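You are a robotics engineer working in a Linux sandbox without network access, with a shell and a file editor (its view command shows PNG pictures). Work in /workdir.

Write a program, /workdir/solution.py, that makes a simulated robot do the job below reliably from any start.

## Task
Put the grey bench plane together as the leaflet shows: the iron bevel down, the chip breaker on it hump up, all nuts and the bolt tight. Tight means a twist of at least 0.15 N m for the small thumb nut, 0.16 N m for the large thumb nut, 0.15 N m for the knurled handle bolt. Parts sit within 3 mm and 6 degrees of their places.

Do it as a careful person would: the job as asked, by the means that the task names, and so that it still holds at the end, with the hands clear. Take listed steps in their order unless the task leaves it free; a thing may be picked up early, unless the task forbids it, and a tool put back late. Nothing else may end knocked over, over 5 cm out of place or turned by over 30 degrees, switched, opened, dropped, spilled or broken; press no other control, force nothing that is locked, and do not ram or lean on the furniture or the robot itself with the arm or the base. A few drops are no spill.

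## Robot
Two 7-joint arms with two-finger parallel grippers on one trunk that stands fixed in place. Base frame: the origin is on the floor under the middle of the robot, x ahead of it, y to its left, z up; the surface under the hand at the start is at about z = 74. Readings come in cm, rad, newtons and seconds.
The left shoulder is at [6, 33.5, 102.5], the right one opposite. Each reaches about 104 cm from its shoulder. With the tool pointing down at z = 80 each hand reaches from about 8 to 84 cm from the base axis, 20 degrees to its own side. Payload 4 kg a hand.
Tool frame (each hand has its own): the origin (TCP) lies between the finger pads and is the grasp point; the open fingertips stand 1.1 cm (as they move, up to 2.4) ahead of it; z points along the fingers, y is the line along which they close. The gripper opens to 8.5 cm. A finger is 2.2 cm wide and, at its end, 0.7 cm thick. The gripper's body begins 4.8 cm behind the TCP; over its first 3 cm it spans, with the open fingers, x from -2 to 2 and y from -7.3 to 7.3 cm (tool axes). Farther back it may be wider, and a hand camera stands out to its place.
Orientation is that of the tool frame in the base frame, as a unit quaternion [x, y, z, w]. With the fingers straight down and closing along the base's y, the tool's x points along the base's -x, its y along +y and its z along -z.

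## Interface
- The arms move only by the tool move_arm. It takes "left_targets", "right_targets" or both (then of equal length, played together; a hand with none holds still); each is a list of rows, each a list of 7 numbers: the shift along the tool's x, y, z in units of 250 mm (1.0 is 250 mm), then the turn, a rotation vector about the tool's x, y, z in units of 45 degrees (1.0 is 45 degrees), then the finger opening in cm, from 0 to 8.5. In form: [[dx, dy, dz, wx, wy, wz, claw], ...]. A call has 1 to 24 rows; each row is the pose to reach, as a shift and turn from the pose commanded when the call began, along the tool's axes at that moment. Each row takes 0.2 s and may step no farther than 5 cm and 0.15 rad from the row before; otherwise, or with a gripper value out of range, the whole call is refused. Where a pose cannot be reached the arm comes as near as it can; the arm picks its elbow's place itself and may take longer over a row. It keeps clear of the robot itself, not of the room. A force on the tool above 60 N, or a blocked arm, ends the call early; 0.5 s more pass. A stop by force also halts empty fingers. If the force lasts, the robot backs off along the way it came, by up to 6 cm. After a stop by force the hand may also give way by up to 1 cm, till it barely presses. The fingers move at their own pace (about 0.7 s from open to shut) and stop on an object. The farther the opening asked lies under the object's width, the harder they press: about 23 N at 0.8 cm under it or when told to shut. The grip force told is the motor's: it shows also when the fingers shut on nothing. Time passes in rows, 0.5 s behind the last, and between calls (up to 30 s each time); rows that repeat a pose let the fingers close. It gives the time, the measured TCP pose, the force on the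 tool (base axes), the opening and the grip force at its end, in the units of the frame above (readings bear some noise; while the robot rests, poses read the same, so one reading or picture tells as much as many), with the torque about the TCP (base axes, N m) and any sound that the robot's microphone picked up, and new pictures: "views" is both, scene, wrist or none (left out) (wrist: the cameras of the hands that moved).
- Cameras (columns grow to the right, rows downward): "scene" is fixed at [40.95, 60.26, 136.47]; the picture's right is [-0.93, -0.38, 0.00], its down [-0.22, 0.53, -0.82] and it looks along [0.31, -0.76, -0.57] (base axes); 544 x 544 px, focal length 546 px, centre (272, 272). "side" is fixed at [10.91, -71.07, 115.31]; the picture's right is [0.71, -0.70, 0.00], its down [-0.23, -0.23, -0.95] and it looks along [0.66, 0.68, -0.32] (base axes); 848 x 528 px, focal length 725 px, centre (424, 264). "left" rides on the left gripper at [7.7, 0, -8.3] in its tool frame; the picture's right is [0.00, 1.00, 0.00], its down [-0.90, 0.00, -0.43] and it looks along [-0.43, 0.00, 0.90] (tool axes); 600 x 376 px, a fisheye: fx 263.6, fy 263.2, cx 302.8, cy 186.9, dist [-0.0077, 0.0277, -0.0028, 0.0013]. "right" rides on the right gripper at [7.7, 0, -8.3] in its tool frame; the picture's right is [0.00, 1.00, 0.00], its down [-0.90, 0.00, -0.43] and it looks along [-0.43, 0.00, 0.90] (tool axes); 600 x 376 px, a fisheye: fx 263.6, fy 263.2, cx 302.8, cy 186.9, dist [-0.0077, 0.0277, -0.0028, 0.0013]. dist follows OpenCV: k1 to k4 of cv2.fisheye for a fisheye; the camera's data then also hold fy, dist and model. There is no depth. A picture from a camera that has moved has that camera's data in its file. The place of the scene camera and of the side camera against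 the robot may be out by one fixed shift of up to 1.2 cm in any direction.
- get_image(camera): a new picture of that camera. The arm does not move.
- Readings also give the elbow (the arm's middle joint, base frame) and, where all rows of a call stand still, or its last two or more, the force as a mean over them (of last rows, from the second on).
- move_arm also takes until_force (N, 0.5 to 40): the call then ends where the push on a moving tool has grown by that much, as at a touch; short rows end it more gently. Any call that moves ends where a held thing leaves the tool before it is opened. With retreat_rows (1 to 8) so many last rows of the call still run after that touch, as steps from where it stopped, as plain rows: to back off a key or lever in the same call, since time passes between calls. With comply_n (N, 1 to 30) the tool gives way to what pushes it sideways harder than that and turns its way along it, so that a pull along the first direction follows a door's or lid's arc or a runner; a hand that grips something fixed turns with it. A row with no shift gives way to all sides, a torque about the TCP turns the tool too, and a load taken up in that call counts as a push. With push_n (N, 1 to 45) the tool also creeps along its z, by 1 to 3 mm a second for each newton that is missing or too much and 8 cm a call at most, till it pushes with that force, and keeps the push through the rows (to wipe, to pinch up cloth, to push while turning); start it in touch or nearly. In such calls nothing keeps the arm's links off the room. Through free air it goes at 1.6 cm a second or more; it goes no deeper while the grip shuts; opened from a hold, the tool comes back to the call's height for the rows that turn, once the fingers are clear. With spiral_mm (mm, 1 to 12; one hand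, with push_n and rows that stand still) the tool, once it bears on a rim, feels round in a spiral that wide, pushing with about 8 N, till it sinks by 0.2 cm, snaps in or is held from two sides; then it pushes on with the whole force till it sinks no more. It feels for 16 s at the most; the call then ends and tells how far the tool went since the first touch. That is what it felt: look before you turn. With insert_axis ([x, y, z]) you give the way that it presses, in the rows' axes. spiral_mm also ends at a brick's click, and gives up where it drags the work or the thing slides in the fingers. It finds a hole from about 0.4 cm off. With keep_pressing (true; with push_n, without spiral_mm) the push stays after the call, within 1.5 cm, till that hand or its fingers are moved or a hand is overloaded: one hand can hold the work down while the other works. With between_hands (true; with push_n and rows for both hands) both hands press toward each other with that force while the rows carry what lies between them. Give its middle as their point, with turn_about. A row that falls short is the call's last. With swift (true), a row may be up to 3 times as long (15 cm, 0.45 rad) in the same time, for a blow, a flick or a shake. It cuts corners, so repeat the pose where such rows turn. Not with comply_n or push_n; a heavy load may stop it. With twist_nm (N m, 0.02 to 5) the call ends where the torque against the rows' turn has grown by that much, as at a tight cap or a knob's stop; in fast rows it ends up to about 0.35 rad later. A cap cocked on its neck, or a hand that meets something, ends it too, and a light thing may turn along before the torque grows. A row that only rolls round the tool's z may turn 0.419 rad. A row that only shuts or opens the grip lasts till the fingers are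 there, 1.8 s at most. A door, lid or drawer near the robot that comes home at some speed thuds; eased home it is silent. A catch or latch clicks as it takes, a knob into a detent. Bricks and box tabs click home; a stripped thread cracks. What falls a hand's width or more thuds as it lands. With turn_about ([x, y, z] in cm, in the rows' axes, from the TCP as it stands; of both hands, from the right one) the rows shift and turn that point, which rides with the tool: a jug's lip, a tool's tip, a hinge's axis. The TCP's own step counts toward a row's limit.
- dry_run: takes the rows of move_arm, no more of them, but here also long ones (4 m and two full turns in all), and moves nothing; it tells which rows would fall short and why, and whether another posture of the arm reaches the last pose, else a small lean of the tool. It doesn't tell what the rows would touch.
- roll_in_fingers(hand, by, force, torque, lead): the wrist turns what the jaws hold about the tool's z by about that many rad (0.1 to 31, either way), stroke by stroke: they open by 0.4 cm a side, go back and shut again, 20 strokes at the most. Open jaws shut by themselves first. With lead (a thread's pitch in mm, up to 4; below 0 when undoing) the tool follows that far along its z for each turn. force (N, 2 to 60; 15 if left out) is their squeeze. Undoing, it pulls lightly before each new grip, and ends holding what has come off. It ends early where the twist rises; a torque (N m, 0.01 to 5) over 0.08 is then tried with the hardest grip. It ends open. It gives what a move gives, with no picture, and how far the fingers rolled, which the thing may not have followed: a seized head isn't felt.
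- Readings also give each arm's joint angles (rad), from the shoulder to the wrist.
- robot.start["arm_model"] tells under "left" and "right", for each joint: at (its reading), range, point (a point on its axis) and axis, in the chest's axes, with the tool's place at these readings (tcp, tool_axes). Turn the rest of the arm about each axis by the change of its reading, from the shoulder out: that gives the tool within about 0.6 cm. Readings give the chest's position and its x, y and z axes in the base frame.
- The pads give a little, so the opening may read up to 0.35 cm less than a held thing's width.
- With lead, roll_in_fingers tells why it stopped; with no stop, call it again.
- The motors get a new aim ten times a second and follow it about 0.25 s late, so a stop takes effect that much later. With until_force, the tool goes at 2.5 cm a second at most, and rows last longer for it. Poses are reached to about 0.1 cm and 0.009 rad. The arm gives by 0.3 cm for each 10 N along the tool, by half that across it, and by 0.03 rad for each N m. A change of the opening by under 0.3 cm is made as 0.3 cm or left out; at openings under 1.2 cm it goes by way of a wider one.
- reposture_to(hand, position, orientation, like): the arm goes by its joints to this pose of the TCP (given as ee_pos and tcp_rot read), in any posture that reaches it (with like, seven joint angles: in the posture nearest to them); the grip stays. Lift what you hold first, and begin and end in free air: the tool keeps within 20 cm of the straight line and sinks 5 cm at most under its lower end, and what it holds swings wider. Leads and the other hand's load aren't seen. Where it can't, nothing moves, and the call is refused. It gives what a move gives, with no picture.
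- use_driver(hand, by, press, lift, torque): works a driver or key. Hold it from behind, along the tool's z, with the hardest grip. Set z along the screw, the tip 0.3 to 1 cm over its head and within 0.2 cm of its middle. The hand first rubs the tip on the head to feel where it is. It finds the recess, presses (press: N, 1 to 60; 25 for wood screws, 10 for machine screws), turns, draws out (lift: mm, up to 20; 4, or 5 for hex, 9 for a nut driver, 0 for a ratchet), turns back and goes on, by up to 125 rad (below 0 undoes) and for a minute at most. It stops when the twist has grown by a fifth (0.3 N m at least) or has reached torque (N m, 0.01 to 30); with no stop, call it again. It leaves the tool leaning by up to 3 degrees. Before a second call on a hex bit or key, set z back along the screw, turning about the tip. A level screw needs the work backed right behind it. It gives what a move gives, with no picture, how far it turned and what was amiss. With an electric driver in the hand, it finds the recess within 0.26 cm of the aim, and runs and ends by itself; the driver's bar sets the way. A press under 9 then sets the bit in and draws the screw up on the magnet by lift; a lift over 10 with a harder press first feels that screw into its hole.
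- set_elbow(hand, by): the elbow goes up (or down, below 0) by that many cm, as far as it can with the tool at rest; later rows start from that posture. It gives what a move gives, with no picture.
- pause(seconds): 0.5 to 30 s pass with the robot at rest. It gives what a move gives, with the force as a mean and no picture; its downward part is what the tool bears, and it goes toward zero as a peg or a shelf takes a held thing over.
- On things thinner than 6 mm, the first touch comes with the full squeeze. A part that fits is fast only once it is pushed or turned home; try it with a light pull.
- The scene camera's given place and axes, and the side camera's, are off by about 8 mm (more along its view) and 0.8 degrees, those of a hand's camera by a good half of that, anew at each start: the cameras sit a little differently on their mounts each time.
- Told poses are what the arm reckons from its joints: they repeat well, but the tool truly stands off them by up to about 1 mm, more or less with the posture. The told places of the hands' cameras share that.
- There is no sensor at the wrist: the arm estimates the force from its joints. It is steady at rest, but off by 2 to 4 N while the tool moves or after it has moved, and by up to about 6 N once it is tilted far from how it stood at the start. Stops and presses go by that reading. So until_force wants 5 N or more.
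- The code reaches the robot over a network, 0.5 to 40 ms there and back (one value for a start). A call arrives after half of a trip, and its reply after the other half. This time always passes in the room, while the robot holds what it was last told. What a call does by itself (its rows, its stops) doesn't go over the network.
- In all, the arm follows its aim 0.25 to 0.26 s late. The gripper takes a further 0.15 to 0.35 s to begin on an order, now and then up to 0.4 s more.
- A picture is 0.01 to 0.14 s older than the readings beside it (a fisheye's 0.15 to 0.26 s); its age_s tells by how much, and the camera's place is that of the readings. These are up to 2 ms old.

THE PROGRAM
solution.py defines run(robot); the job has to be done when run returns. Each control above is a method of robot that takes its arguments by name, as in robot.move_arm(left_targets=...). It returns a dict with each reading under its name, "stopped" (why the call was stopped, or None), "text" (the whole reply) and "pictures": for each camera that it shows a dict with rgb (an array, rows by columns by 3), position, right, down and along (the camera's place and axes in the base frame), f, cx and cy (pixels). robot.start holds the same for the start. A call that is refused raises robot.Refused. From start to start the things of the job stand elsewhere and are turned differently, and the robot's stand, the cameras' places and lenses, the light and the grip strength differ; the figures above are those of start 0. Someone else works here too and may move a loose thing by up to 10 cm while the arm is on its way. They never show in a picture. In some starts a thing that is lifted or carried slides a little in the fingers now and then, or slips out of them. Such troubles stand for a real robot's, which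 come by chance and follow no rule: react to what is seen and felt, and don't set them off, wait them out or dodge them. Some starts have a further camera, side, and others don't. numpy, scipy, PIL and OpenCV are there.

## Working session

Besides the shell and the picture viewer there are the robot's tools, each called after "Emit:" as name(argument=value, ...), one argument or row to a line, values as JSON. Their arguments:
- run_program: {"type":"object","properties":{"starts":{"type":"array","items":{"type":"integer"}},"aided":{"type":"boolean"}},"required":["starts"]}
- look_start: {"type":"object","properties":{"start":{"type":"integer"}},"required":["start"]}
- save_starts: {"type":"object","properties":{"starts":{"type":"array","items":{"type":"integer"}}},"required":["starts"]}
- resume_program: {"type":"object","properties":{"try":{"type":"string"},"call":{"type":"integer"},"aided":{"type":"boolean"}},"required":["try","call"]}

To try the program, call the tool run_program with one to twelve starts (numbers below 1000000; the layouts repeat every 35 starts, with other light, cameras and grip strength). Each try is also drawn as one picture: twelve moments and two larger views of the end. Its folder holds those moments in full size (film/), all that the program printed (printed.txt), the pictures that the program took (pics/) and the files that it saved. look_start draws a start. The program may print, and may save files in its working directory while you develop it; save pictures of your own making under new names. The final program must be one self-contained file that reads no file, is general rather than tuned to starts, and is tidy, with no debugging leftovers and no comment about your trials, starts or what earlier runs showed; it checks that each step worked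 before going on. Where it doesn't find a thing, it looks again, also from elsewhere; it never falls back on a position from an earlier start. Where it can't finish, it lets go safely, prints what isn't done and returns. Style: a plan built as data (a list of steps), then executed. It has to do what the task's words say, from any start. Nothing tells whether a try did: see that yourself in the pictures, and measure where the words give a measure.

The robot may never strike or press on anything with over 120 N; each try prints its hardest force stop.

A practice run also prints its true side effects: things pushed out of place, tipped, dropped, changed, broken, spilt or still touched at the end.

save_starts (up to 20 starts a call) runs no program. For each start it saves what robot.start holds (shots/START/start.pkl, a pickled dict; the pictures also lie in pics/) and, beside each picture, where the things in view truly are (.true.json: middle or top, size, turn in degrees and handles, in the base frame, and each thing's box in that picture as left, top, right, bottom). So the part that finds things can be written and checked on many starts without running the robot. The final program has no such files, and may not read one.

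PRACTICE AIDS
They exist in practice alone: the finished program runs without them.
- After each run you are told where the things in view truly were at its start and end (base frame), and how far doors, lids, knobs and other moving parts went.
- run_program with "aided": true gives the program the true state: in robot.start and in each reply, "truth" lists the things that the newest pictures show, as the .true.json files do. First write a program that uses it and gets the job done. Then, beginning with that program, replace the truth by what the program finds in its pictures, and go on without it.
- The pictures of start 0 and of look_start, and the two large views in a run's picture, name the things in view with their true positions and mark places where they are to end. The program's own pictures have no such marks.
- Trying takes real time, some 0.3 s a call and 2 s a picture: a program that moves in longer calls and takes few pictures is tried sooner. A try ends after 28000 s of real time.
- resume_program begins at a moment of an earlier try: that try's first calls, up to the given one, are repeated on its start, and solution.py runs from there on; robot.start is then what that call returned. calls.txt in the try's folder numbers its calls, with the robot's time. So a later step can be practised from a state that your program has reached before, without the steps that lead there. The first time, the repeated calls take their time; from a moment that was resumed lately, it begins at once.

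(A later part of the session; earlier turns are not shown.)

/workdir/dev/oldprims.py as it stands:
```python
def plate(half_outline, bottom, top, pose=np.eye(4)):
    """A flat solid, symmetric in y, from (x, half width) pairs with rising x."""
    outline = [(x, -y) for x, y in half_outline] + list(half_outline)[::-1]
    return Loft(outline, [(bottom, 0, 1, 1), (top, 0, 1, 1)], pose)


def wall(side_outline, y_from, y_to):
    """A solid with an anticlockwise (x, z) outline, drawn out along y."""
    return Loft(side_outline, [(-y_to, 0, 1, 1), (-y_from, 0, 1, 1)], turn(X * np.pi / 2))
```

```bash
cd /workdir; cat src/a_geometry.py src/b_shapes.py src/c_models.py
```

```text
import cv2
import numpy as np
from scipy import ndimage
from scipy.spatial import cKDTree
from scipy.spatial.transform import Rotation


# ---------------------------------------------------------------- geometry

X, Y, Z = np.eye(3)
DEG = np.pi / 180
norm = np.linalg.norm


def unit(v):
    return v / (norm(v, axis=-1, keepdims=True) + 1e-12)


def shift(x=0.0, y=0.0, z=0.0):
    pose = np.eye(4)
    pose[:3, 3] = x, y, z
    return pose


def turn(rotvec):
    pose = np.eye(4)
    pose[:3, :3] = cv2.Rodrigues(np.array(rotvec, float))[0]
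    return pose


def rotvec_of(pose):
    return Rotation.from_matrix(pose[:3, :3]).as_rotvec()


def inverse(pose):
    result = np.eye(4)
    result[:3, :3] = pose[:3, :3].T
    result[:3, 3] = -pose[:3, 3] @ pose[:3, :3]
    return result


def apply(pose, points):
    return np.asarray(points) @ pose[:3, :3].T + pose[:3, 3]


def swing(a, b):
    """The shortest rotation vector that takes direction a to direction b."""
    axis = np.cross(a, b)
    return unit(axis) * np.arctan2(norm(axis), np.dot(a, b))


def about(point, rotvec):
    """A turn about an axis through a point."""
    return shift(*point) @ turn(rotvec) @ shift(*-np.asarray(point))


# ------------------------------------------------------------ solid models

def oval(corners=32, power=2.0):
    angle = (np.arange(corners) + 0.5) * 2 * np.pi / corners
    points = np.stack([np.cos(angle), np.sin(angle)], 1)
    return np.sign(points) * np.abs(points) ** (2 / power)


class Loft:
    """An outline swept along z through levels (z, x offset, x scale, y scale)."""

    def __init__(self, outline, levels, pose=np.eye(4), hollow=False):
        self.outline = np.array(outline, float)
        self.levels = np.array(levels, float)
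        self.pose, self.hollow = pose, hollow
        z, offset, sx, sy = self.levels.T[:, :, None]
        ox, oy = self.outline.T
        self.rings = apply(pose, np.stack([offset + sx * ox, sy * oy, z + 0 * ox], -1))

    def edges(self):
        """Every mesh edge as its two ends and the normals of its two faces."""
        here, ahead = self.rings, np.roll(self.rings, -1, 1)
        side = unit(np.cross(ahead[1:] - here[:-1], here[1:] - ahead[:-1]))
        cap = np.broadcast_to(self.pose[:3, 2], side[:1].shape)
        faces = np.concatenate([-cap, -side if self.hollow else side, cap])
        found = [np.stack([here, ahead, faces[:-1], faces[1:]], 2)]
        if not self.hollow:
            found.append(np.stack([here[:-1], here[1:], side, np.roll(side, 1, 1)], 2))
        return np.concatenate([group.reshape(-1, 4, 3) for group in found])

    def contains(self, points):
        x, y, z = apply(inverse(self.pose), points).T
        heights = self.levels[:, 0]
        offset, sx, sy = (np.interp(z, heights, column) for column in self.levels.T[1:])
        scale = 500 / np.abs(self.outline).max()
        mask = np.zeros((1024, 1024), np.uint8)
        cv2.fillPoly(mask, [np.rint(self.outline * scale + 512).astype(np.int32)], 1)
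        col, row = (np.clip(np.rint(v * scale + 512), 0, 1023).astype(int)
                    for v in ((x - offset) / sx, y / sy))
        return (mask[row, col] > 0) & (z >= heights[0]) & (z <= heights[-1])


def lathe(profile, pose=np.eye(4), hollow=False):
    """A round solid from (z, radius) pairs."""
    return Loft(oval(), [(z, 0, r, r) for z, r in profile], pose, hollow)


def bore(x, radius, top):
    return lathe([(0, radius), (top, radius)], shift(x), hollow=True)


def bar(sections, pose=np.eye(4)):
    """A solid of rectangular sections (x, bottom, top, half width)."""
    levels = [(x, -(low + high) / 2, (high - low) / 2, half) for x, low, high, half in sections]
    return Loft([(-1, -1), (1, -1), (1, 1), (-1, 1)], levels, pose @ turn(Y * np.pi / 2))


def pin(radius, height, pose, taper=0.1):
    return lathe([(0, radius), (height - taper, radius), (height, radius - 0.11)], pose)


class Shape:
    """A union of lofts: edge samples for fitting, voxels for hiding, skin for clearance."""

    CELL = 0.1

    def __init__(self, *lofts, spacing=0.2):
        edges = np.concatenate([loft.edges() for loft in lofts])
        length = norm(edges[:, 1] - edges[:, 0], axis=1)
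        count = np.maximum(1, np.rint(length / spacing)).astype(int)
        start, end, self.face_a, self.face_b = np.repeat(edges, count, 0).transpose(1, 0, 2)
        part = np.concatenate([(np.arange(n) + 0.5) / n for n in count])
        self.points = start + (end - start) * part[:, None]
        self.tangents = unit(end - start)
        self.sharp = np.sum(self.face_a * self.face_b, 1) < 0.55
        self.corners = np.concatenate([loft.rings.reshape(-1, 3) for loft in lofts])
        self.low = self.corners.min(0) - 1.5 * self.CELL
        self.middle = (self.corners.min(0) + self.corners.max(0)) / 2
        self.radius = norm(self.corners - self.middle, axis=1).max()
        self.voxels = np.zeros(self.cells(self.corners.max(0)) + 3, bool)
        for loft in lofts:
            cells = self.cells(loft.rings.reshape(-1, 3))
            cells = np.argwhere(np.ones(np.ptp(cells, axis=0) + 1, bool)) + cells.min(0)
            inside = cells[loft.contains(cells * self.CELL + self.low)]
            self.voxels[tuple(inside.T)] = not loft.hollow
        skin = np.argwhere(self.voxels & ~ndimage.binary_erosion(self.voxels))
        skin = np.random.default_rng(0).permutation(skin)
        self.skin = skin[np.unique(skin // 4, axis=0, return_index=True)[1]] * self.CELL + self.low

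    def cells(self, points):
        return np.rint((points - self.low) / self.CELL).astype(int)

    def hides(self, points, eye):
        """Which points the shape hides from an eye, all in the shape's frame."""
        ray = eye - points + 1e-9
        bounds = np.array([self.low, self.low + (np.array(self.voxels.shape) - 1) * self.CELL])
        crossing = (bounds[:, None] - points) / ray
        enter = np.maximum(crossing.min(0).max(1), 0)
        leave = np.minimum(crossing.max(0).min(1), 1)
        hidden = leave > enter
        if hidden.any():
            steps = int(((leave - enter) * norm(ray, axis=1)).max() / (1.5 * self.CELL)) + 2
            along = np.linspace(enter[hidden], leave[hidden], steps)[..., None]
            cells = self.cells(points[hidden] + along * ray[hidden])
            hidden[hidden] = self.voxels[cells[..., 0], cells[..., 1], cells[..., 2]].any(0)
        return hidden

    def contour(self, eye):
        """The edge samples that show from an eye: points, tangents and points just outside."""
        ray = unit(eye - self.points)
        a, b = np.sum(ray * self.face_a, 1), np.sum(ray * self.face_b, 1)
        keep = np.flatnonzero((a * b < 0) | (self.sharp & (np.minimum(a, b) > 0.1)))
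        outside = self.points[keep] + 0.11 * unit(self.face_a[keep] + self.face_b[keep])
        shown = ~self.hides(outside, eye)
        return self.points[keep[shown]], self.tangents[keep[shown]], outside[shown]


# ------------------------------------------- the plane's parts, measured in cm
# In every part's frame x runs towards the plane's heel and z along the way it goes on.

BENCH = 74.0
SOLE = 0.5
CHEEK = [(-13.3, 0.78), (-11, 1.17), (-9, 2.15), (-7, 3.79), (-6, 4.31), (-4.7, 4.58),
         (-3.5, 4.49), (-2, 3.77), (0, 2.13), (3, 1.15), (9.7, 0.76)]
HANDLE_SECTIONS = [(0, -3.74, 3.65), (0.9, -3.77, 3.66), (1.5, -2.78, 3.65), (2.1, -1.48, 3.6),
                   (2.7, -1.14, 3.5), (3.8, -0.82, 3.31), (5.5, -0.97, 2.65), (7.5, -1.58, 1.7),
                   (8.4, -1.9, 1.52), (9.3, -2.17, 1.42), (9.8, -2.15, 1.68),
                   (10.3, -2.08, 2.17), (10.9, -1.77, 3.21), (11.38, -1.27, 3.87)]
BED = shift(-10.01) @ turn(-Y * 45 * DEG) @ shift(5.4)

BODY = Shape(
    bar([(x, 0, SOLE, half) for x, half in
         [(-14.8, 1.4), (-14.4, 2.49), (-13.6, 3.1), (11.8, 3.1), (14.3, 2.4), (14.8, 1.15)]]),
    *(bar([(x, 0, top, 0.2) for x, top in CHEEK], shift(y=y)) for y in (-2.9, 2.9)),
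    Loft([(-7.81, -2.7), (-6.26, -2.7), (-6.26, 2.7), (-7.81, 2.7)],
         [(0, 0, 1, 1), (SOLE, 0, 1, 1)], hollow=True),
    pin(0.38, 6.72, shift(-12.21, 0, SOLE)), pin(0.3, 1.6, shift(3.6, 0, SOLE)),
    pin(0.3, 0.9, shift(7.6, 0, SOLE), 0.25), pin(0.3, 0.9, shift(13, 0, SOLE), 0.25),
    bore(10.6, 0.33, SOLE))
FROG = Shape(
    bar([(-9.75, 0, 0.26, 2.6), (-5.06, 0, 4.95, 2.6), (-5.05, 3.11, 4.96, 2.6),
         (-3.55, 5.43, 6.46, 2.6), (-3.15, 6.05, 6.06, 2.6)]),
    bar([(-5.4, 0, 0.72, 1.8), (1.4, 0, 0.72, 1.8)]), bore(0, 0.44, 0.72),
    pin(0.39, 2.15, BED), pin(0.29, 1.28, BED @ shift(3), 0.25),
    *(bar([(-4.65, 0, 0.01, 0.49), (3.54, 0, 0.01, 0.49)], BED @ shift(y=y))
      for y in (-2.08, 2.08)))
HANDLE = Shape(
    Loft(oval(power=3.6), [(z, (a + b) / 2, (b - a) / 2, 1.15 + 0.004 * z)
                           for z, a, b in HANDLE_SECTIONS]),
    bore(0, 0.36, 11.38))
IRON = Shape(
    bar([(-6, 0.24, 0.26, 2.555), (-5.45, 0, 0.26, 2.555), (8.15, 0, 0.26, 2.555),
         (10.52, 0, 0.26, 1.57)]),
    bore(0, 0.44, 0.26), bore(3, 0.35, 0.26))
BREAKER = Shape(
    bar([(-5.85, 0, 0.05, 2.55), (-5.4, 0.25, 0.42, 2.55), (-4.9, 0.32, 0.5, 2.55),
         (-4, 0, 0.18, 2.55), (4.74, 0, 0.18, 2.55), (6.34, 0, 0.18, 1.65)]),
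    bore(0, 0.44, 0.18), bore(3, 0.36, 0.18))
CAP = Shape(
    bar([(-4.98, 0.25, 0.35, 2.41), (-4.6, 0.33, 0.67, 2.41), (-3.97, 0.3, 0.84, 2.41),
         (-3.8, 0, 0.84, 2.41), (-0.8, 0, 0.84, 2.41), (0.79, 0, 0.84, 1.86),
         (1.97, 0, 0.84, 1.27), (4.81, 0, 0.84, 1.15), (5.44, 0, 0.84, 0.55)]),
    bore(0, 0.47, 0.84), bore(3, 0.39, 0.84))
SMALL_NUT = Shape(lathe([(0, 0.76), (0.63, 0.76), (0.63, 1.04), (1.8, 1.04)]), bore(0, 0.325, 1.8))
LARGE_NUT = Shape(lathe([(0, 0.82), (0.45, 0.82), (0.45, 1.59), (1.4, 1.59)]), bore(0, 0.325, 1.4))
RING = Shape(lathe([(0, 1.57), (0.8, 1.57)]), bore(0, 0.43, 0.8))
KNOB = Shape(
    lathe([(0, 1.34), (0.3, 1.27), (0.8, 1.05), (1.4, 0.93), (2, 0.99), (2.5, 1.3), (3, 1.63),
           (3.6, 1.78), (4.2, 1.69), (4.7, 1.42), (5.05, 1.09), (5.2, 0.78)]),
    bore(0, 0.42, 5.2))
BOLT = Shape(lathe([(0, 0.28), (12.1, 0.28), (12.1, 1.09), (13.2, 1.09)]))


# ------------------------------------------------ the gripper, in the tool frame

WIDE = 8.5
PAD = Shape(bar([(-1.17, -3.87, 0.03, 0.25), (1.27, -3.87, 0.03, 0.25)]))


def fingertip(gap):
    """How far the fingertips stand ahead of the TCP at an opening."""
    return np.sqrt(5.72 ** 2 - (gap / 2 - 0.48) ** 2) - 3.2


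def hand_boxes(gap):
    """Boxes (low corner, high corner) round the half of the hand with positive y."""
    tip, y = fingertip(gap), gap / 2
    return np.array([
        [(-1.15, y, tip - 3.9), (1.15, y + 0.7, tip)],
        [(-0.9, y, tip - 4.2), (0.9, y + 1.35, tip - 0.6)],
        [(-1.45, y, tip - 6), (1.45, y + 3.6, tip - 3.8)],
        [(-1.45, y + 1, tip - 7.5), (1.45, max(y + 3.6, 5.6), tip - 5.4)],
        [(-2, max(0.6, y - 1.5), -5.5), (2, y + 1.3, tip - 5.4)],
        [(-2, 0, -10), (2, 7.3, -4.8)],
        [(-5.6, 0, -35), (4.5, 4.5, -8.4)],
        [(3.7, 0, -13), (10.1, 2.2, -8.1)],
        [(3.7, 0, -17.5), (8.6, 4.7, -13.3)]])


def box_corners(box):
    return np.stack(np.meshgrid(*box.T), -1).reshape(-1, 3)


def finger_hulls(gap):
    """Corners of the boxes that the hand's own camera looks at."""
    return [box_corners(box) * [1, side, 1] for box in hand_boxes(gap)[:6] for side in (-1, 1)]
```

```bash
cd /workdir; cat src/d_vision.py src/e_motion.py src/z_dev.py; cat lay.py show.py
```

```text
# ------------------------------------------------------------------ vision

class Part:
    """A shape at a pose in the base frame."""

    def __init__(self, shape, pose):
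        self.shape, self.pose = shape, pose

    @property
    def middle(self):
        return apply(self.pose, self.shape.middle)

    def hides(self, points, eye):
        back = inverse(self.pose)
        return self.shape.hides(apply(back, points), apply(back, eye))


class Mount:
    """How a hand camera truly sits, relative to its told place."""

    def __init__(self):
        self.pose = np.eye(4)


def sample(image, pixels, interpolation=cv2.INTER_LINEAR):
    grid = pixels.reshape(-1, pixels.shape[-2], 2).astype(np.float32)
    values = cv2.remap(image, grid, None, interpolation)
    return values.reshape(pixels.shape[:-1] + image.shape[2:])


class View:
    """A picture from a hand camera."""

    def __init__(self, picture, mount, tool, gap):
        self.lens, self.mount = picture, mount
        axes = np.stack([picture["right"], picture["down"], picture["along"]], 1)
        self.told = shift(*picture["position"]) @ turn(rotvec_of(axes))
        self.image = cv2.GaussianBlur(np.float32(picture["rgb"]), (0, 0), 0.5)
        self.usable = self.free_of_hand(tool, gap)

    @property
    def pose(self):
        return self.told @ self.mount.pose

    def project(self, points):
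        x, y, z = np.moveaxis(apply(inverse(self.pose), points), -1, 0)
        lens, radius = self.lens, np.hypot(x, y) + 1e-9
        angle = np.minimum(np.arctan2(radius, z), 1.5)
        if lens.get("model") == "fisheye":
            scale = angle * np.polyval([*lens["dist"][::-1], 1], angle ** 2) / radius
        else:
            scale = np.tan(angle) / radius
        return np.stack([lens["cx"] + lens["f"] * x * scale,
                         lens["cy"] + lens.get("fy", lens["f"]) * y * scale], -1)

    def free_of_hand(self, tool, gap):
        """The pixels inside the lens's circle that the gripper does not cover."""
        mask = np.zeros(self.image.shape[:2], np.uint8)
        centre = round(self.lens["cx"]), round(self.lens["cy"])
        cv2.circle(mask, centre, int(0.48 * mask.shape[1]), 1, -1)
        mask[[0, 1, -2, -1]] = 0
        for corners in finger_hulls(gap):
            pixels = np.rint(self.project(apply(tool, corners))).astype(np.int32)
            cv2.fillConvexPoly(mask, cv2.convexHull(pixels), 0)
        return cv2.erode(mask, np.ones((5, 5), np.uint8))

    def shows(self, pixels):
        return sample(self.usable, pixels, cv2.INTER_NEAREST) > 0


class Outline:
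    """The visible edge samples of one part in one view."""

    STEP = 0.5

    def __init__(self, view, part, others=()):
        self.view, self.part = view, part
        eye = view.pose[:3, 3]
        points, tangents, outside = part.shape.contour(apply(inverse(part.pose), eye))
        pixels = view.project(apply(part.pose, points))
        keep = np.zeros(len(points), bool)
        if len(points):
            keep[np.unique(np.floor(pixels / 2.5) @ [1, 4096], return_index=True)[1]] = True
            keep &= view.shows(pixels)
        for other in others:
            if other is not part and keep.any():
                keep[keep] = ~other.hides(apply(part.pose, outside[keep]), eye)
        self.points, self.tangents = points[keep], tangents[keep]

    def __len__(self):
        return len(self.points)

    def match(self, reach):
        """For each sample: pixels to the nearest clear edge, trust in it, and pixels per cm."""
        view, pose = self.view, self.part.pose
        world = apply(pose, self.points)
        pixels = view.project(world)
        slope = np.stack([view.project(world + 0.01 * a) - pixels for a in (X, Y, Z)], 2) / 0.01
        along = unit(np.einsum("nij,nj->ni", slope, self.tangents @ pose[:3, :3].T))
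        across = along[:, ::-1] * [-1, 1]
        offsets = np.arange(-reach - 1, reach + 1.01, self.STEP)
        line = pixels[:, None] + offsets[:, None] * across[:, None]
        a, b, c = (sample(view.image, line + k * along[:, None], cv2.INTER_CUBIC)
                   for k in (-1.2, 0, 1.2))
        mean = (a + b + c) / 3
        contrast = norm(mean[:, 2:] - mean[:, :-2], axis=2)
        askew = norm(c - a, axis=2)[:, 2:-2] / 2.4
        left, peak, right = contrast[:, :-2], contrast[:, 1:-1], contrast[:, 2:]
        offsets = offsets[2:-2]
        trust = np.clip((peak - 1.5 * askew - 2) / 8, 0, 1) * (peak > left) * (peak >= right)
        merit = trust * np.sqrt(peak) * np.exp(-0.8 * (offsets / reach) ** 2)
        best = np.arange(len(self)), merit.argmax(1)
        bend = np.maximum(2 * peak[best] - left[best] - right[best], 1e-6)
        fine = np.clip((right[best] - left[best]) / (2 * bend), -0.5, 0.5)
        miss = offsets[best[1]] + self.STEP * fine
        return miss, trust[best], np.einsum("ni,nij->nj", across, slope)


def outlines(views, parts, others=()):
    found = (Outline(view, part, [*parts, *others]) for view in views for part in parts)
    return [outline for outline in found if len(outline) >= 8]


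def fit(views, parts, freedom, reaches, others=()):
    """Move parts and mounts until the model edges lie on the picture edges.

    freedom maps each movable thing to (frame, spread): how far it may shift along and turn
    about that frame's axes. A mount's frame is the camera's own, given as None."""
    things = list(freedom)
    stiffness = 1 / np.concatenate([freedom[thing][1] for thing in things]) ** 2
    moved = np.zeros(len(stiffness))
    for reach in reaches:
        seen = outlines(views, parts, others)
        for _ in range(3):
            normal, pull = np.diag(stiffness), -stiffness * moved
            for outline in seen:
                miss, trust, slope = outline.match(reach)
                world = apply(outline.part.pose, outline.points)
                rows = np.zeros((len(miss), len(moved)))
                for thing in (outline.part, outline.view.mount):
                    if thing in freedom:
                        frame, sign = freedom[thing][0], 1
                        if frame is None:
                            frame, sign = outline.view.pose, -1
                        first = 6 * things.index(thing)
                        lever = np.cross(world - frame[:3, 3], slope)
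                        rows[:, first:first + 3] = sign * slope @ frame[:3, :3]
                        rows[:, first + 3:first + 6] = sign * lever @ frame[:3, :3]
                weight = trust / (reach ** 2 + 12 * miss ** 2)
                normal += rows.T @ (rows * weight[:, None])
                pull += rows.T @ (miss * weight)
            step = np.linalg.solve(normal, pull)
            moved += step
            for thing, change in zip(things, step.reshape(-1, 6)):
                frame, motion = freedom[thing][0], shift(*change[:3]) @ turn(change[3:])
                if frame is None:
                    thing.pose = thing.pose @ motion
                else:
                    thing.pose = frame @ motion @ inverse(frame) @ thing.pose


def edge_support(views, part, others=()):
    """The share of a part's visible model edges that the pictures confirm."""
    hits = total = 0
    for outline in outlines(views, [part], others):
        miss, trust, _ = outline.match(1.5)
        hits += np.sum(trust * (np.abs(miss) < 1.2))
        total += len(outline)
    return hits / (total + 5)


# ------------------------------------------------------------------ motion

DOWN = turn(X * np.pi)


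class Trouble(Exception):
    """A step did not go as planned."""


class Arm:
    """One arm with its gripper and camera."""

    def __init__(self, robot, hand):
        self.robot, self.hand = robot, hand
        self.side = 1 if hand == "left" else -1
        model = robot.start["arm_model"][hand]
        joints = np.array([*model["point"][1::2], model["tcp"]])
        self.shoulder = joints[0] + robot.start["chest position"]
        self.upper, self.fore, self.stem = norm(np.diff(joints, axis=0), axis=1)
        self.mount = Mount()
        self.claw = WIDE
        self.note(robot.start)
        self.aim = self.pose

    def note(self, reply):
        def reading(name):
            return np.array(reply[f"{self.hand}_{name}"])
        rotation = Rotation.from_quat(reading("tcp_rot")).as_rotvec()
        self.pose = shift(*reading("ee_pos")) @ turn(rotation)
        self.force, self.torque = reading("contact_force"), reading("ft_torque")
        self.gap, self.joints = float(reading("finger_gap")), reading("joint angles")
        self.stopped = reply["stopped"]
        self.reply = reply  # DEV

    def posture(self, pose):
        """Shoulder-to-wrist distance and the three wrist angles, with the elbow up."""
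        wrist = pose[:3, 3] - self.stem * pose[:3, 2] - self.shoulder
        distance, line = norm(wrist), unit(wrist)
        along = min((self.upper ** 2 - self.fore ** 2 + distance ** 2) / (2 * distance), self.upper)
        elbow = along * line + np.sqrt(self.upper ** 2 - along ** 2) * unit(Z - line[2] * line)
        forearm, hinge = unit(wrist - elbow), unit(np.array([-line[1], line[0], 0]))
        x, y, z = forearm @ pose[:3, :3]
        sway = np.arctan2(pose[:3, 2] @ hinge, pose[:3, 2] @ np.cross(hinge, forearm))
        return distance, sway, np.arccos(np.clip(z, -1, 1)), -np.arctan2(y, x)

    def ease(self, pose):
        """How far a pose is from the arm's limits: below 0 out of reach, 1 comfortable."""
        distance, sway, bend, roll = self.posture(pose)
        return min(1, (self.upper + self.fore - 1.5 - distance) / 4, (distance - 26.5) / 5,
                   (2.2 - abs(sway)) / 0.4, (bend - 0.2) / 0.2, (1.95 - bend) / 0.2,
                   (2.75 - abs(roll)) / 0.4)

    def between(self, start, goal, stride=4.0):
        """Poses along a straight line, rolling the way round that the wrist allows."""
        tilt = swing(start[:3, 2], goal[:3, 2])
        twist = rotvec_of(inverse(turn(tilt) @ start) @ goal)[2]
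        way = goal[:3, 3] - start[:3, 3]

        def at(t):
            return shift(*way * t) @ about(start[:3, 3], tilt * t) @ start @ turn(Z * twist * t)

        if abs(twist) + norm(way) / 30 > 0.4:
            roll = np.unwrap([self.posture(at(t))[3] for t in np.linspace(0, 1, 6)])[-1]
            twist -= 2 * np.pi * round(roll / (2 * np.pi))
        rows = int(max(norm(way) / stride, np.hypot(norm(tilt), twist) / 0.12)) + 1
        return [at(k / rows) for k in range(1, rows + 1)]

    def follow(self, poses, claws=None, **options):
        """Play poses as rows of move_arm; False if the robot stopped early."""
        claws = claws or [self.claw] * len(poses)
        for first in range(0, len(poses), 24):
            rows, back = [], inverse(self.aim)
            for pose, claw in zip(poses[first:first + 24], claws[first:first + 24]):
                step = back @ pose
                rows.append(np.r_[step[:3, 3] / 25, rotvec_of(step) / (45 * DEG), claw].tolist())
            self.note(self.robot.move_arm(**{f"{self.hand}_targets": rows}, **options))
            self.aim, self.claw = pose, claw
            if self.stopped or not self.is_at(self.aim, 0.5, 0.03):
                self.aim = self.pose
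            if self.stopped:
                return False
        return True

    def is_at(self, pose, distance, angle):
        error = inverse(pose) @ self.pose
        return norm(error[:3, 3]) < distance and norm(rotvec_of(error)) < angle

    def line(self, goal, stride=4.0, **options):
        return self.follow(self.between(self.aim, goal, stride), **options)

    def grip(self, claw):
        self.follow([self.aim], [float(np.clip(claw, 0, WIDE))])

    def look(self):
        self.note(self.robot.pause(seconds=0.5))
        picture = self.robot.get_image(camera=self.hand)["pictures"][self.hand]
        dev_save(self, picture)  # DEV
        return View(picture, self.mount, self.pose, self.gap)
import pickle, time  # DEV
np.set_printoptions(suppress=True, linewidth=200, precision=3)  # DEV
DEVN = [0]  # DEV
def dev_save(arm, picture):  # DEV
    DEVN[0] += 1  # DEV
    pickle.dump((picture, {k: v for k, v in arm.reply.items() if k not in ('pictures', 'text')}, arm.hand, arm.mount.pose), open(f'v{DEVN[0]:03d}.pkl', 'wb'))  # DEV
def dev_say(arm, tag):  # DEV
    r = arm.reply; t = [l for l in r['text'].split('\n') if not l.startswith(('left', 'right', 'chest', 'time'))]  # DEV
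    print(f"{r['time_s']:.0f}s", tag, arm.pose[:3, 3], 'F', arm.force, 'T', arm.torque, 'gap', arm.gap, r[arm.hand + '_finger_force'], *t)  # DEV
def dev_pose(T):  # DEV
    return f"{np.round(T[:3, 3], 2)}{np.round(rotvec_of(T) / DEG, 1)}"  # DEV
import json,pickle,glob
def truth(s):
    T={}
    for c in ['scene','right','left','side']:
        try: d=json.load(open(f'shots/{s}/pics/000_{c}.true.json'))
        except: continue
        for t in d['things']:
            T[(t['name'],tuple(t.get('centre',t.get('top',[0]))))]=t
    return list(T.values())
if __name__=='__main__':
    import collections
    by=collections.defaultdict(list)
    for s in range(35):
        for t in truth(s): by[t['name']].append((s,t))
    for n,l in by.items():
        print('==',n,len(l), set(tuple(t['size']) for s,t in l))
        print('  '.join(f"{s}:{t['centre'][0]:.0f},{t['centre'][1]:.0f},{t['centre'][2]}/{t['yaw']:.0f}/{t['tilt']}" for s,t in l))
    for s in range(35):
        d=pickle.load(open(f'shots/{s}/start.pkl','rb'))
        print(s,d['left_ee_pos'],d['right_ee_pos'],d['left_tcp_rot'],d['chest position'],d['scene']['position'],d['scene']['rgb'].shape,d['left']['f'],d['left']['rgb'].shape)
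import pickle,cv2,numpy as np,sys
def load(f): return pickle.load(open(f,'rb'))
def mont(files,cols=2,crop=(0,376,0,600),k=1.3,out='/tmp/a.png'):
    ims=[]
    for f in files:
        im=load(f)[0]['rgb'][crop[0]:crop[1],crop[2]:crop[3],::-1]
        im=cv2.resize(im,None,fx=k,fy=k,interpolation=cv2.INTER_CUBIC); cv2.putText(im,f.split('/')[-1][:-4],(5,20),0,.6,(0,255,0),1); ims.append(im)
    while len(ims)%cols: ims.append(ims[0]*0)
    cv2.imwrite(out,np.vstack([np.hstack(ims[i:i+cols]) for i in range(0,len(ims),cols)]))
```

```bash
cd /workdir; sed -n '/^def dev_pose/,$p' solution.py; cat dev/base1.py; cat dev/sf.py dev/rect.py; cat shots/3/pics/000_scene.true.json | head -c 3000
```

```text
def dev_pose(T):  # DEV
    return f"{np.round(T[:3, 3], 2)}{np.round(rotvec_of(T) / DEG, 1)}"  # DEV
def run(robot):
    L=Arm(robot,'left'); R=Arm(robot,'right')
    R.line(shift(32,-52,108)@DOWN@turn(Z*.5)); print(R.joints,R.posture(R.pose))
    R.note(robot.set_elbow(hand='right',by=20)); dev_say(R,'elbow'); print(R.joints,R.posture(R.pose))
    L.line(shift(48,10,95)@DOWN); print(L.joints,L.posture(L.pose))
    L.note(robot.set_elbow(hand='left',by=20)); dev_say(L,'elbow'); print(L.joints,L.posture(L.pose))
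    L.aim=L.pose
    for g in (8.5,5.1,2):
        L.grip(g); L.line(shift(48,12,78)@DOWN); dev_say(L,'above')
        L.line(shift(48,12,74.5)@DOWN,.2,until_force=6); dev_say(L,f'touch {fingertip(g)}')
        L.follow([L.aim]*2); dev_say(L,'still')
        L.line(shift(z=1)@L.aim); dev_say(L,'up1')
    B=shift(58,-3,74)@turn(Z*173*DEG)
    for t in robot.start['truth']:
        if 'body' in t['name']: B=shift(*t['centre'][:2],74)@turn(Z*t['yaw']*DEG)
    G=B@shift(-1.6,0,.6+fingertip(6.2))@DOWN@turn(Z*np.pi)
    L.grip(8.5); L.line(shift(z=12)@L.aim); L.line(shift(z=12)@G); L.look(); L.line(G,2); L.grip(0); dev_say(L,'grip')
    L.line(shift(z=4)@G,1); L.look(); dev_say(L,'lift')
    G2=shift(-4,8)@G@turn(-Z*97*DEG)
    L.line(shift(z=4)@G2,2); L.look(); print(L.joints,L.posture(L.pose))
    L.line(shift(z=-.3)@G2,.5,until_force=6); dev_say(L,'down'); L.grip(8.5); L.line(shift(z=15)@L.aim)
import pickle
import numpy as np
import cv2
np.set_printoptions(suppress=True,linewidth=200,precision=3)
from scipy.spatial.transform import Rotation as Rot
D=np.radians
def rot(v): return Rot.from_rotvec(v).as_matrix()
def rvec(R): return Rot.from_matrix(R).as_rotvec()
def rz(a): return rot([0,0,a])
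def ry(a): return rot([0,a,0])
def rx(a): return rot([a,0,0])
def unit(v): v=np.array(v,float); return v/np.linalg.norm(v)
DOWN=np.diag([1.,-1,-1])
CAM=np.array([7.7,0,-8.3]); CAMDIR=np.array([-.4295,0,.903])
def frame(z,x):
    z=unit(z); y=unit(np.cross(z,x)); return np.stack([np.cross(y,z),y,z],1)
class Arm:
    def __init__(s,robot,h):
        s.robot=robot; s.h=h; s.r=robot.start; s.claw=min(8.5,robot.start[h+'_finger_gap'])
        s.S=np.array([6,33.5 if h=='left' else -33.5,102.5]); s.sync(); s.log=[]
    def sync(s): s.cp,s.cR=s.p,s.R
    @property
    def p(s): return np.array(s.r[s.h+'_ee_pos'])
    @property
    def R(s): return Rot.from_quat(s.r[s.h+'_tcp_rot']).as_matrix()
    @property
    def F(s): return np.array(s.r[s.h+'_contact_force'])
    def posture(s,p,R):
        W=p-31*R[:,2]; v=W-s.S; d=np.linalg.norm(v); u=v/d
        dd=min(d,73.3); a=(42**2-31.4**2+dd*dd)/(2*dd); h=np.sqrt(max(42**2-a*a,0))
        E=s.S+a*u+h*unit(np.array([0,0,1])-u[2]*u); f=R.T@unit(W-E)
        return d,np.arccos(f[2]),-np.arctan2(f[1],f[0])
    def ik(s,p,R):
        sg=1 if s.h=='left' else -1
        v=p-30.95*R[:,2]-np.array([6,33*sg,102.5]); r0=max(np.hypot(v[0],v[1]),3)
        az=np.arctan2(v[1],v[0])-sg*np.arcsin(2.46/r0); r=np.sqrt(r0**2-2.46**2); d=np.hypot(r,v[2])
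        j4=np.arccos(np.clip((d*d-42.08**2-31.43**2)/(2*42.08*31.43),-1,1))
        j2=np.arctan2(r,v[2])-np.arctan2(31.43*np.sin(j4),42.08+31.43*np.cos(j4))
        w=Rot.from_matrix((rz(az)@ry(j2+j4)).T@R@rz(np.pi)).as_euler('ZYZ')
        return np.array([-az*sg,j2,0,j4,w[0]*sg,w[1],w[2]*sg])
    def ok(s,p,R):
        j=s.ik(np.array(p,float),R); return .3<j[3]<2.48 and abs(j[4])<3 and j[5]<2 and abs(j[6])<3 and abs(j[0])<2
    def jump(s,p,R):
        p=np.array(p,float); t=s.r['time_s']
        s.r=s.robot.reposture_to(hand=s.h,position=p.tolist(),orientation=Rot.from_matrix(R).as_quat().tolist(),like=s.ik(p,R).tolist())
        s.cp,s.cR=p,R
        if s.r['stopped']: print('JSTOP',s.r['stopped']); s.sync()
        return s.r['time_s']-t
    def follow(s,poses,**kw):
        for i in range(0,len(poses),24):
            ch=poses[i:i+24]
            rows=[[float(v) for v in (*(s.cR.T@(p-s.cp)/25),*(rvec(s.cR.T@R)/(np.pi/4)),s.claw)] for p,R in ch]
            s.r=s.robot.move_arm(**{s.h+'_targets':rows},**kw)
            s.cp,s.cR=ch[-1]
            if s.r['stopped']:
                print('STOP',s.r['stopped']); s.sync(); break
            if np.linalg.norm(s.cp-s.p)>1 or np.linalg.norm(rvec(s.cR.T@s.R))>.04:
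                print('SHORT',s.cp,s.p,rvec(s.cR.T@s.R),s.r['text'].split('chest axes')[1][50:]); s.sync()
        return s.r
    def go(s,p=None,R=None,claw=None,step=4.5,turn=.12,**kw):
        p=s.cp if p is None else np.array(p,float); R=s.cR if R is None else R
        if claw is not None: s.claw=claw
        c=np.cross(s.cR[:,2],R[:,2]); a=np.arctan2(np.linalg.norm(c),s.cR[:,2]@R[:,2]); sw=c/(np.linalg.norm(c)+1e-12)*a
        tw=rvec((rot(sw)@s.cR).T@R)[2]
        if abs(tw)+a+np.linalg.norm(p-s.cp)/50>.3:
            j=np.unwrap([s.posture(s.cp+(p-s.cp)*t,rot(sw*t)@s.cR@rz(tw*t))[2] for t in np.linspace(0,1,12)])
            tw-=2*np.pi*np.round(j[-1]/2/np.pi)
        n=max(1,int(np.ceil(max(np.linalg.norm(p-s.cp)/step,np.hypot(a,tw)/turn))))
        return s.follow([(s.cp+(p-s.cp)*t,rot(sw*t)@s.cR@rz(tw*t)) for t in np.arange(1,n+1)/n],**kw)
    def over(s,p,R,z=100):
        if s.cp[2]<z: s.go([*s.cp[:2],z])
        s.jump([*p[:2],max(z,p[2])],R); s.go(p)
    def view(s,pt,az,el,dist,spin=0):
        d=-np.array([np.cos(D(az))*np.cos(D(el)),np.sin(D(az))*np.cos(D(el)),np.sin(D(el))])
        up=np.array([-np.cos(D(az))*np.sin(D(el)),-np.sin(D(az))*np.sin(D(el)),np.cos(D(el))])
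        R=frame(d,up)@rz(D(spin))@frame(CAMDIR,[1,0,0]).T
        return np.array(pt)-R@(CAM+CAMDIR*dist),R
    def shot(s,name,cam=None):
        s.r=s.robot.pause(seconds=.5); r=s.robot.get_image(camera=cam or s.h)
        pickle.dump((r['pictures'][cam or s.h],{k:v for k,v in s.r.items() if k!='pictures'},r.get('truth')),open(name+'.pkl','wb'))
        return r
    def report(s,tag=''):
        print(tag,'err',np.round(s.p-s.cp,2),np.round(rvec(s.cR.T@s.R),3),'F',s.F,'dj',np.round(s.ik(s.p,s.R)-s.r[s.h+'_joint angles'],2),s.r['time_s'])

def views(A,name,pt,lst,z=93):
    for i,v in enumerate(lst):
        for spin in ([v[3]] if len(v)>3 else [0,20,-20,45,-45]):
            p,R=A.view(pt,*v[:3],spin)
            if A.ok(p,R) and A.ok([*p[:2],max(z,p[2])],R) and p[2]-abs(R[2,1])*6>77.5: break
        else: print('skip',name,v); continue
        try: A.over(p,R,z)
        except A.robot.Refused as e: print('refused',name,v,e); continue
        A.shot(f'{name}{i}'); A.report(f'{name}{i}')
# shape fitting (development only)
exec(open('/workdir/dev/rect.py').read())
exec(open('/workdir/src/b_shapes.py').read())
exec(open('/workdir/src/d_vision.py').read())
exec(open('/workdir/dev/oldprims.py').read())
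import glob,pickle,time
np.set_printoptions(suppress=True,linewidth=200,precision=3)
def box(lo,hi): return np.array([[x,y,z] for x in (lo[0],hi[0]) for y in (lo[1],hi[1]) for z in (lo[2],hi[2])])
def finger_hulls(gap):
    return [box((-1.2,gap/2-.2,-2.7),(1.2,gap/2+1.5,1.4))*[1,s,1] for s in (1,-1)]+[box((-2,2,-6),(2,7.3,-2.7))*[1,s,1] for s in (1,-1)]
def toolpose(r,h): return shift(*r[h+'_ee_pos'])@turn(Rotation.from_quat(r[h+'_tcp_rot']).as_rotvec())
def V(run,n,mount,h):
    p,r,_=load(glob.glob(f'/workdir/runs/{run:03d}_*/{n}.pkl')[0]); v=View(p,mount,toolpose(r,h),r[h+'_finger_gap']); v.name=n; v.tool=toolpose(r,h); v.gap=r[h+'_finger_gap']; return v
def at(x,y,z,yaw): return shift(x,y,z)@turn(Z*yaw*DEG)
def overlay(v,parts,k=3,pad=12,others=(),gam=.7):
    os_=outlines([v],parts,others)
    if not os_: return np.zeros((10,10,3),np.uint8)
    px=np.vstack([v.project(apply(o.part.pose,o.points)) for o in os_])
    lo=np.maximum(px.min(0)-pad,0).astype(int); hi=(px.max(0)+pad).astype(int)
    im=cv2.resize((255*(v.lens['rgb'][lo[1]:hi[1],lo[0]:hi[0],::-1]/255)**gam).astype(np.uint8),None,fx=k,fy=k,interpolation=cv2.INTER_CUBIC)
    for o in os_:
        m,t,_=o.match(1.5)
        for q,mm,tt in zip(v.project(apply(o.part.pose,o.points)),m,t):
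            cv2.circle(im,tuple(np.rint((q-lo+.5)*k-.5).astype(int)),1,(0,255,0) if tt>.3 and abs(mm)<1.2 else (0,0,255),-1)
    return im
FLAT=np.array([2,2,.5,1e-4,1e-4,.3]); MOUNT=np.array([.5,.5,.5,.01,.01,.01])
def shapefit(sets,make,prm,free,reaches=(3,2,1.5),sig=.3):
    """sets: list of (views, part, others, freedom, extra parts)"""
    def E(p): return np.concatenate([l.edges() for l in make(**p)])
    for reach in reaches:
        sh=Shape(*make(**prm)); e0=E(prm)
        cnt=np.maximum(1,np.rint(norm(e0[:,1]-e0[:,0],axis=1)/.2)).astype(int); fr=np.concatenate([(np.arange(n)+.5)/n for n in cnt])[:,None]
        dP=[]
        for k in free:
            d=np.repeat(E({**prm,k:prm[k]+1e-3})-e0,cnt,0)/1e-3; dP.append(d[:,0]*(1-fr)+d[:,1]*fr)
        dP=np.stack(dP,2); tree=cKDTree(sh.points); n=len(free); N=n+3*len(sets)
        H=np.eye(N)/sig**2; b=np.zeros(N); res=[]
        for si,(views,part,others,freedom,extra) in enumerate(sets):
            part.shape=sh; fit(views,[part,*extra],freedom,[reach],others)
            for o in outlines(views,[part],others):
                m,t,s=o.match(reach); s=s@part.pose[:3,:3]; J=np.zeros((len(m),N))
                J[:,:n]=np.einsum('ni,nik->nk',s,dP[tree.query(o.points)[1]]); J[:,n+3*si:n+3*si+2]=s[:,:2]; J[:,n+3*si+2]=np.cross(o.points,s)[:,2]
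                w=t/(reach**2+12*m*m)*4; H+=J.T@(J*w[:,None]); b+=J.T@(m*w); res+=list(m[t>.5])
        x=np.linalg.solve(H,b)
        for k,d in zip(free,x): prm[k]+=d
        for si,s in enumerate(sets): d=x[n+3*si:][:3]; s[1].pose=s[1].pose@shift(d[0],d[1])@turn(Z*d[2])
    for s in sets: s[1].shape=Shape(*make(**prm))
    print('med res',np.median(np.abs(res)).round(3),{k:round(float(v),3) for k,v in prm.items()})
import sys; sys.path.insert(0,'/workdir')
exec(open('/workdir/src/a_geometry.py').read())
from show import load
def campose(p):
    T=np.eye(4); T[:3,:3]=Rotation.from_matrix(np.stack([p['right'],p['down'],p['along']],1)).as_matrix(); T[:3,3]=p['position']; return T
def proj(p,P,M=np.eye(4)):
    c=apply(inverse(campose(p)@M),P); r=np.hypot(c[...,0],c[...,1])+1e-9; t=np.arctan2(r,c[...,2]); k=p['dist']; t2=t*t
    s=t*(1+t2*(k[0]+t2*(k[1]+t2*(k[2]+t2*k[3]))))/r
    return np.stack([p['cx']+p['f']*c[...,0]*s,p['cy']+p['fy']*c[...,1]*s],-1)
def rect(p,T,xr,yr,k=50,M=np.eye(4),gam=1):
    xs=np.arange(xr[0]*k,xr[1]*k)/k; ys=np.arange(yr[1]*k,yr[0]*k,-1)/k
    g=np.stack([*np.meshgrid(xs,ys),np.zeros((len(ys),len(xs)))],-1)
    uv=proj(p,apply(T,g),M).astype(np.float32)
    im=cv2.remap((255*(p['rgb'][...,::-1]/255)**gam).astype(np.uint8),uv[...,0],uv[...,1],cv2.INTER_CUBIC)
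    for x in range(xr[0],xr[1]):
        for y in range(yr[0],yr[1]+1): cv2.drawMarker(im,(int((x-xr[0])*k),int((yr[1]-y)*k)),(0,255,0),0,4)
        cv2.putText(im,str(x),(int((x-xr[0])*k)-6,12),0,.4,(255,255,0))
    for y in range(yr[0],yr[1]): cv2.putText(im,str(y),(2,int((yr[1]-y)*k)+4),0,.4,(255,255,0))
    return im
def tile(ims,W=1650):
    rows=[[]]
    for im in ims:
        if rows[-1] and sum(i.shape[1] for i in rows[-1])+im.shape[1]>W: rows.append([])
        rows[-1].append(im)
    R=[np.hstack([np.pad(i,((0,max(j.shape[0] for j in r)-i.shape[0]),(0,0),(0,0))) for i in r]) for r in rows]
    w=max(r.shape[1] for r in R)
    cv2.imwrite('/tmp/a.png',np.vstack([np.pad(r,((0,0),(0,w-r.shape[1]),(0,0))) for r in R]))
def P(run,n):
    import glob
    return load(glob.glob(f'/workdir/runs/{run:03d}_*/{n}.pkl')[0])[0]
{"time_s": 0.0, "things": [{"name": "grey plane body", "centre": [58.1, -2.9, 77.6], "size": [29.6, 6.2, 7.2], "yaw": 173.0, "tilt": 0, "foot_top_z": [74.0, 81.2], "box": [218, 275, 350, 362]}, {"name": "plane frog", "centre": [49.5, -26.8, 75.2], "size": [9.0, 5.2, 10.2], "yaw": -90.0, "tilt": 45, "foot_top_z": [68.4, 82.0], "box": [122, 345, 189, 409]}, {"name": "plane handle", "centre": [46.2, -14.7, 79.7], "size": [7.6, 2.4, 11.4], "yaw": -140.0, "tilt": 0, "foot_top_z": [74.0, 85.4], "box": [161, 276, 212, 332]}, {"name": "new plane iron", "centre": [69.0, 25.2, 75.7], "size": [16.5, 5.1, 0.3], "yaw": -90.0, "tilt": 0, "foot_top_z": [75.6, 75.9], "box": [372, 229, 421, 276]}, {"name": "blued chip breaker", "centre": [60.0, 25.1, 75.9], "size": [12.2, 5.1, 0.5], "yaw": -90.0, "tilt": 0, "foot_top_z": [75.6, 76.1], "box": [337, 222, 379, 256]}, {"name": "brass lever cap", "centre": [52.8, 24.8, 76.0], "size": [10.4, 4.9, 0.9], "yaw": -89.0, "tilt":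 0, "foot_top_z": [75.6, 76.5], "box": [313, 214, 348, 242]}, {"name": "steel knob ring", "centre": [67.9, -24.9, 74.4], "size": [3.2, 3.2, 0.8], "yaw": 60.0, "tilt": 0, "foot_top_z": [74.0, 74.8], "box": [243, 412, 264, 433]}, {"name": "plane knob", "centre": [78.3, -17.8, 76.6], "size": [3.5, 3.5, 5.2], "yaw": -146.0, "tilt": 0, "foot_top_z": [74.0, 79.2], "box": [326, 398, 350, 432]}, {"name": "small thumb nut", "centre": [72.8, -13.4, 74.9], "size": [2.1, 2.1, 1.8], "yaw": -138.0, "tilt": 0, "foot_top_z": [74.0, 75.8], "box": [313, 376, 326, 392]}, {"name": "knurled handle bolt", "centre": [71.0, -33.5, 81.2], "size": [2.2, 2.2, 13.2], "yaw": -90.0, "tilt": 0, "foot_top_z": [74.6, 87.8], "box": [221, 415, 239, 464]}, {"name": "large thumb nut", "centre": [64.4, 13.4, 74.7], "size": [3.2, 3.2, 1.4], "yaw": 8.0, "tilt": 0, "foot_top_z": [74.0, 75.4], "box": [342, 270, 358, 284]}, {"name": "small thumb nut", "centre": [62.4, -15.0, 74.9], "size": [2.1, 2.1, 1.8], "yaw": 1.0, "tilt": 0, "foot_top_z": [74.0, 75.8], "box": [255, 355, 268, 370]}]}
```

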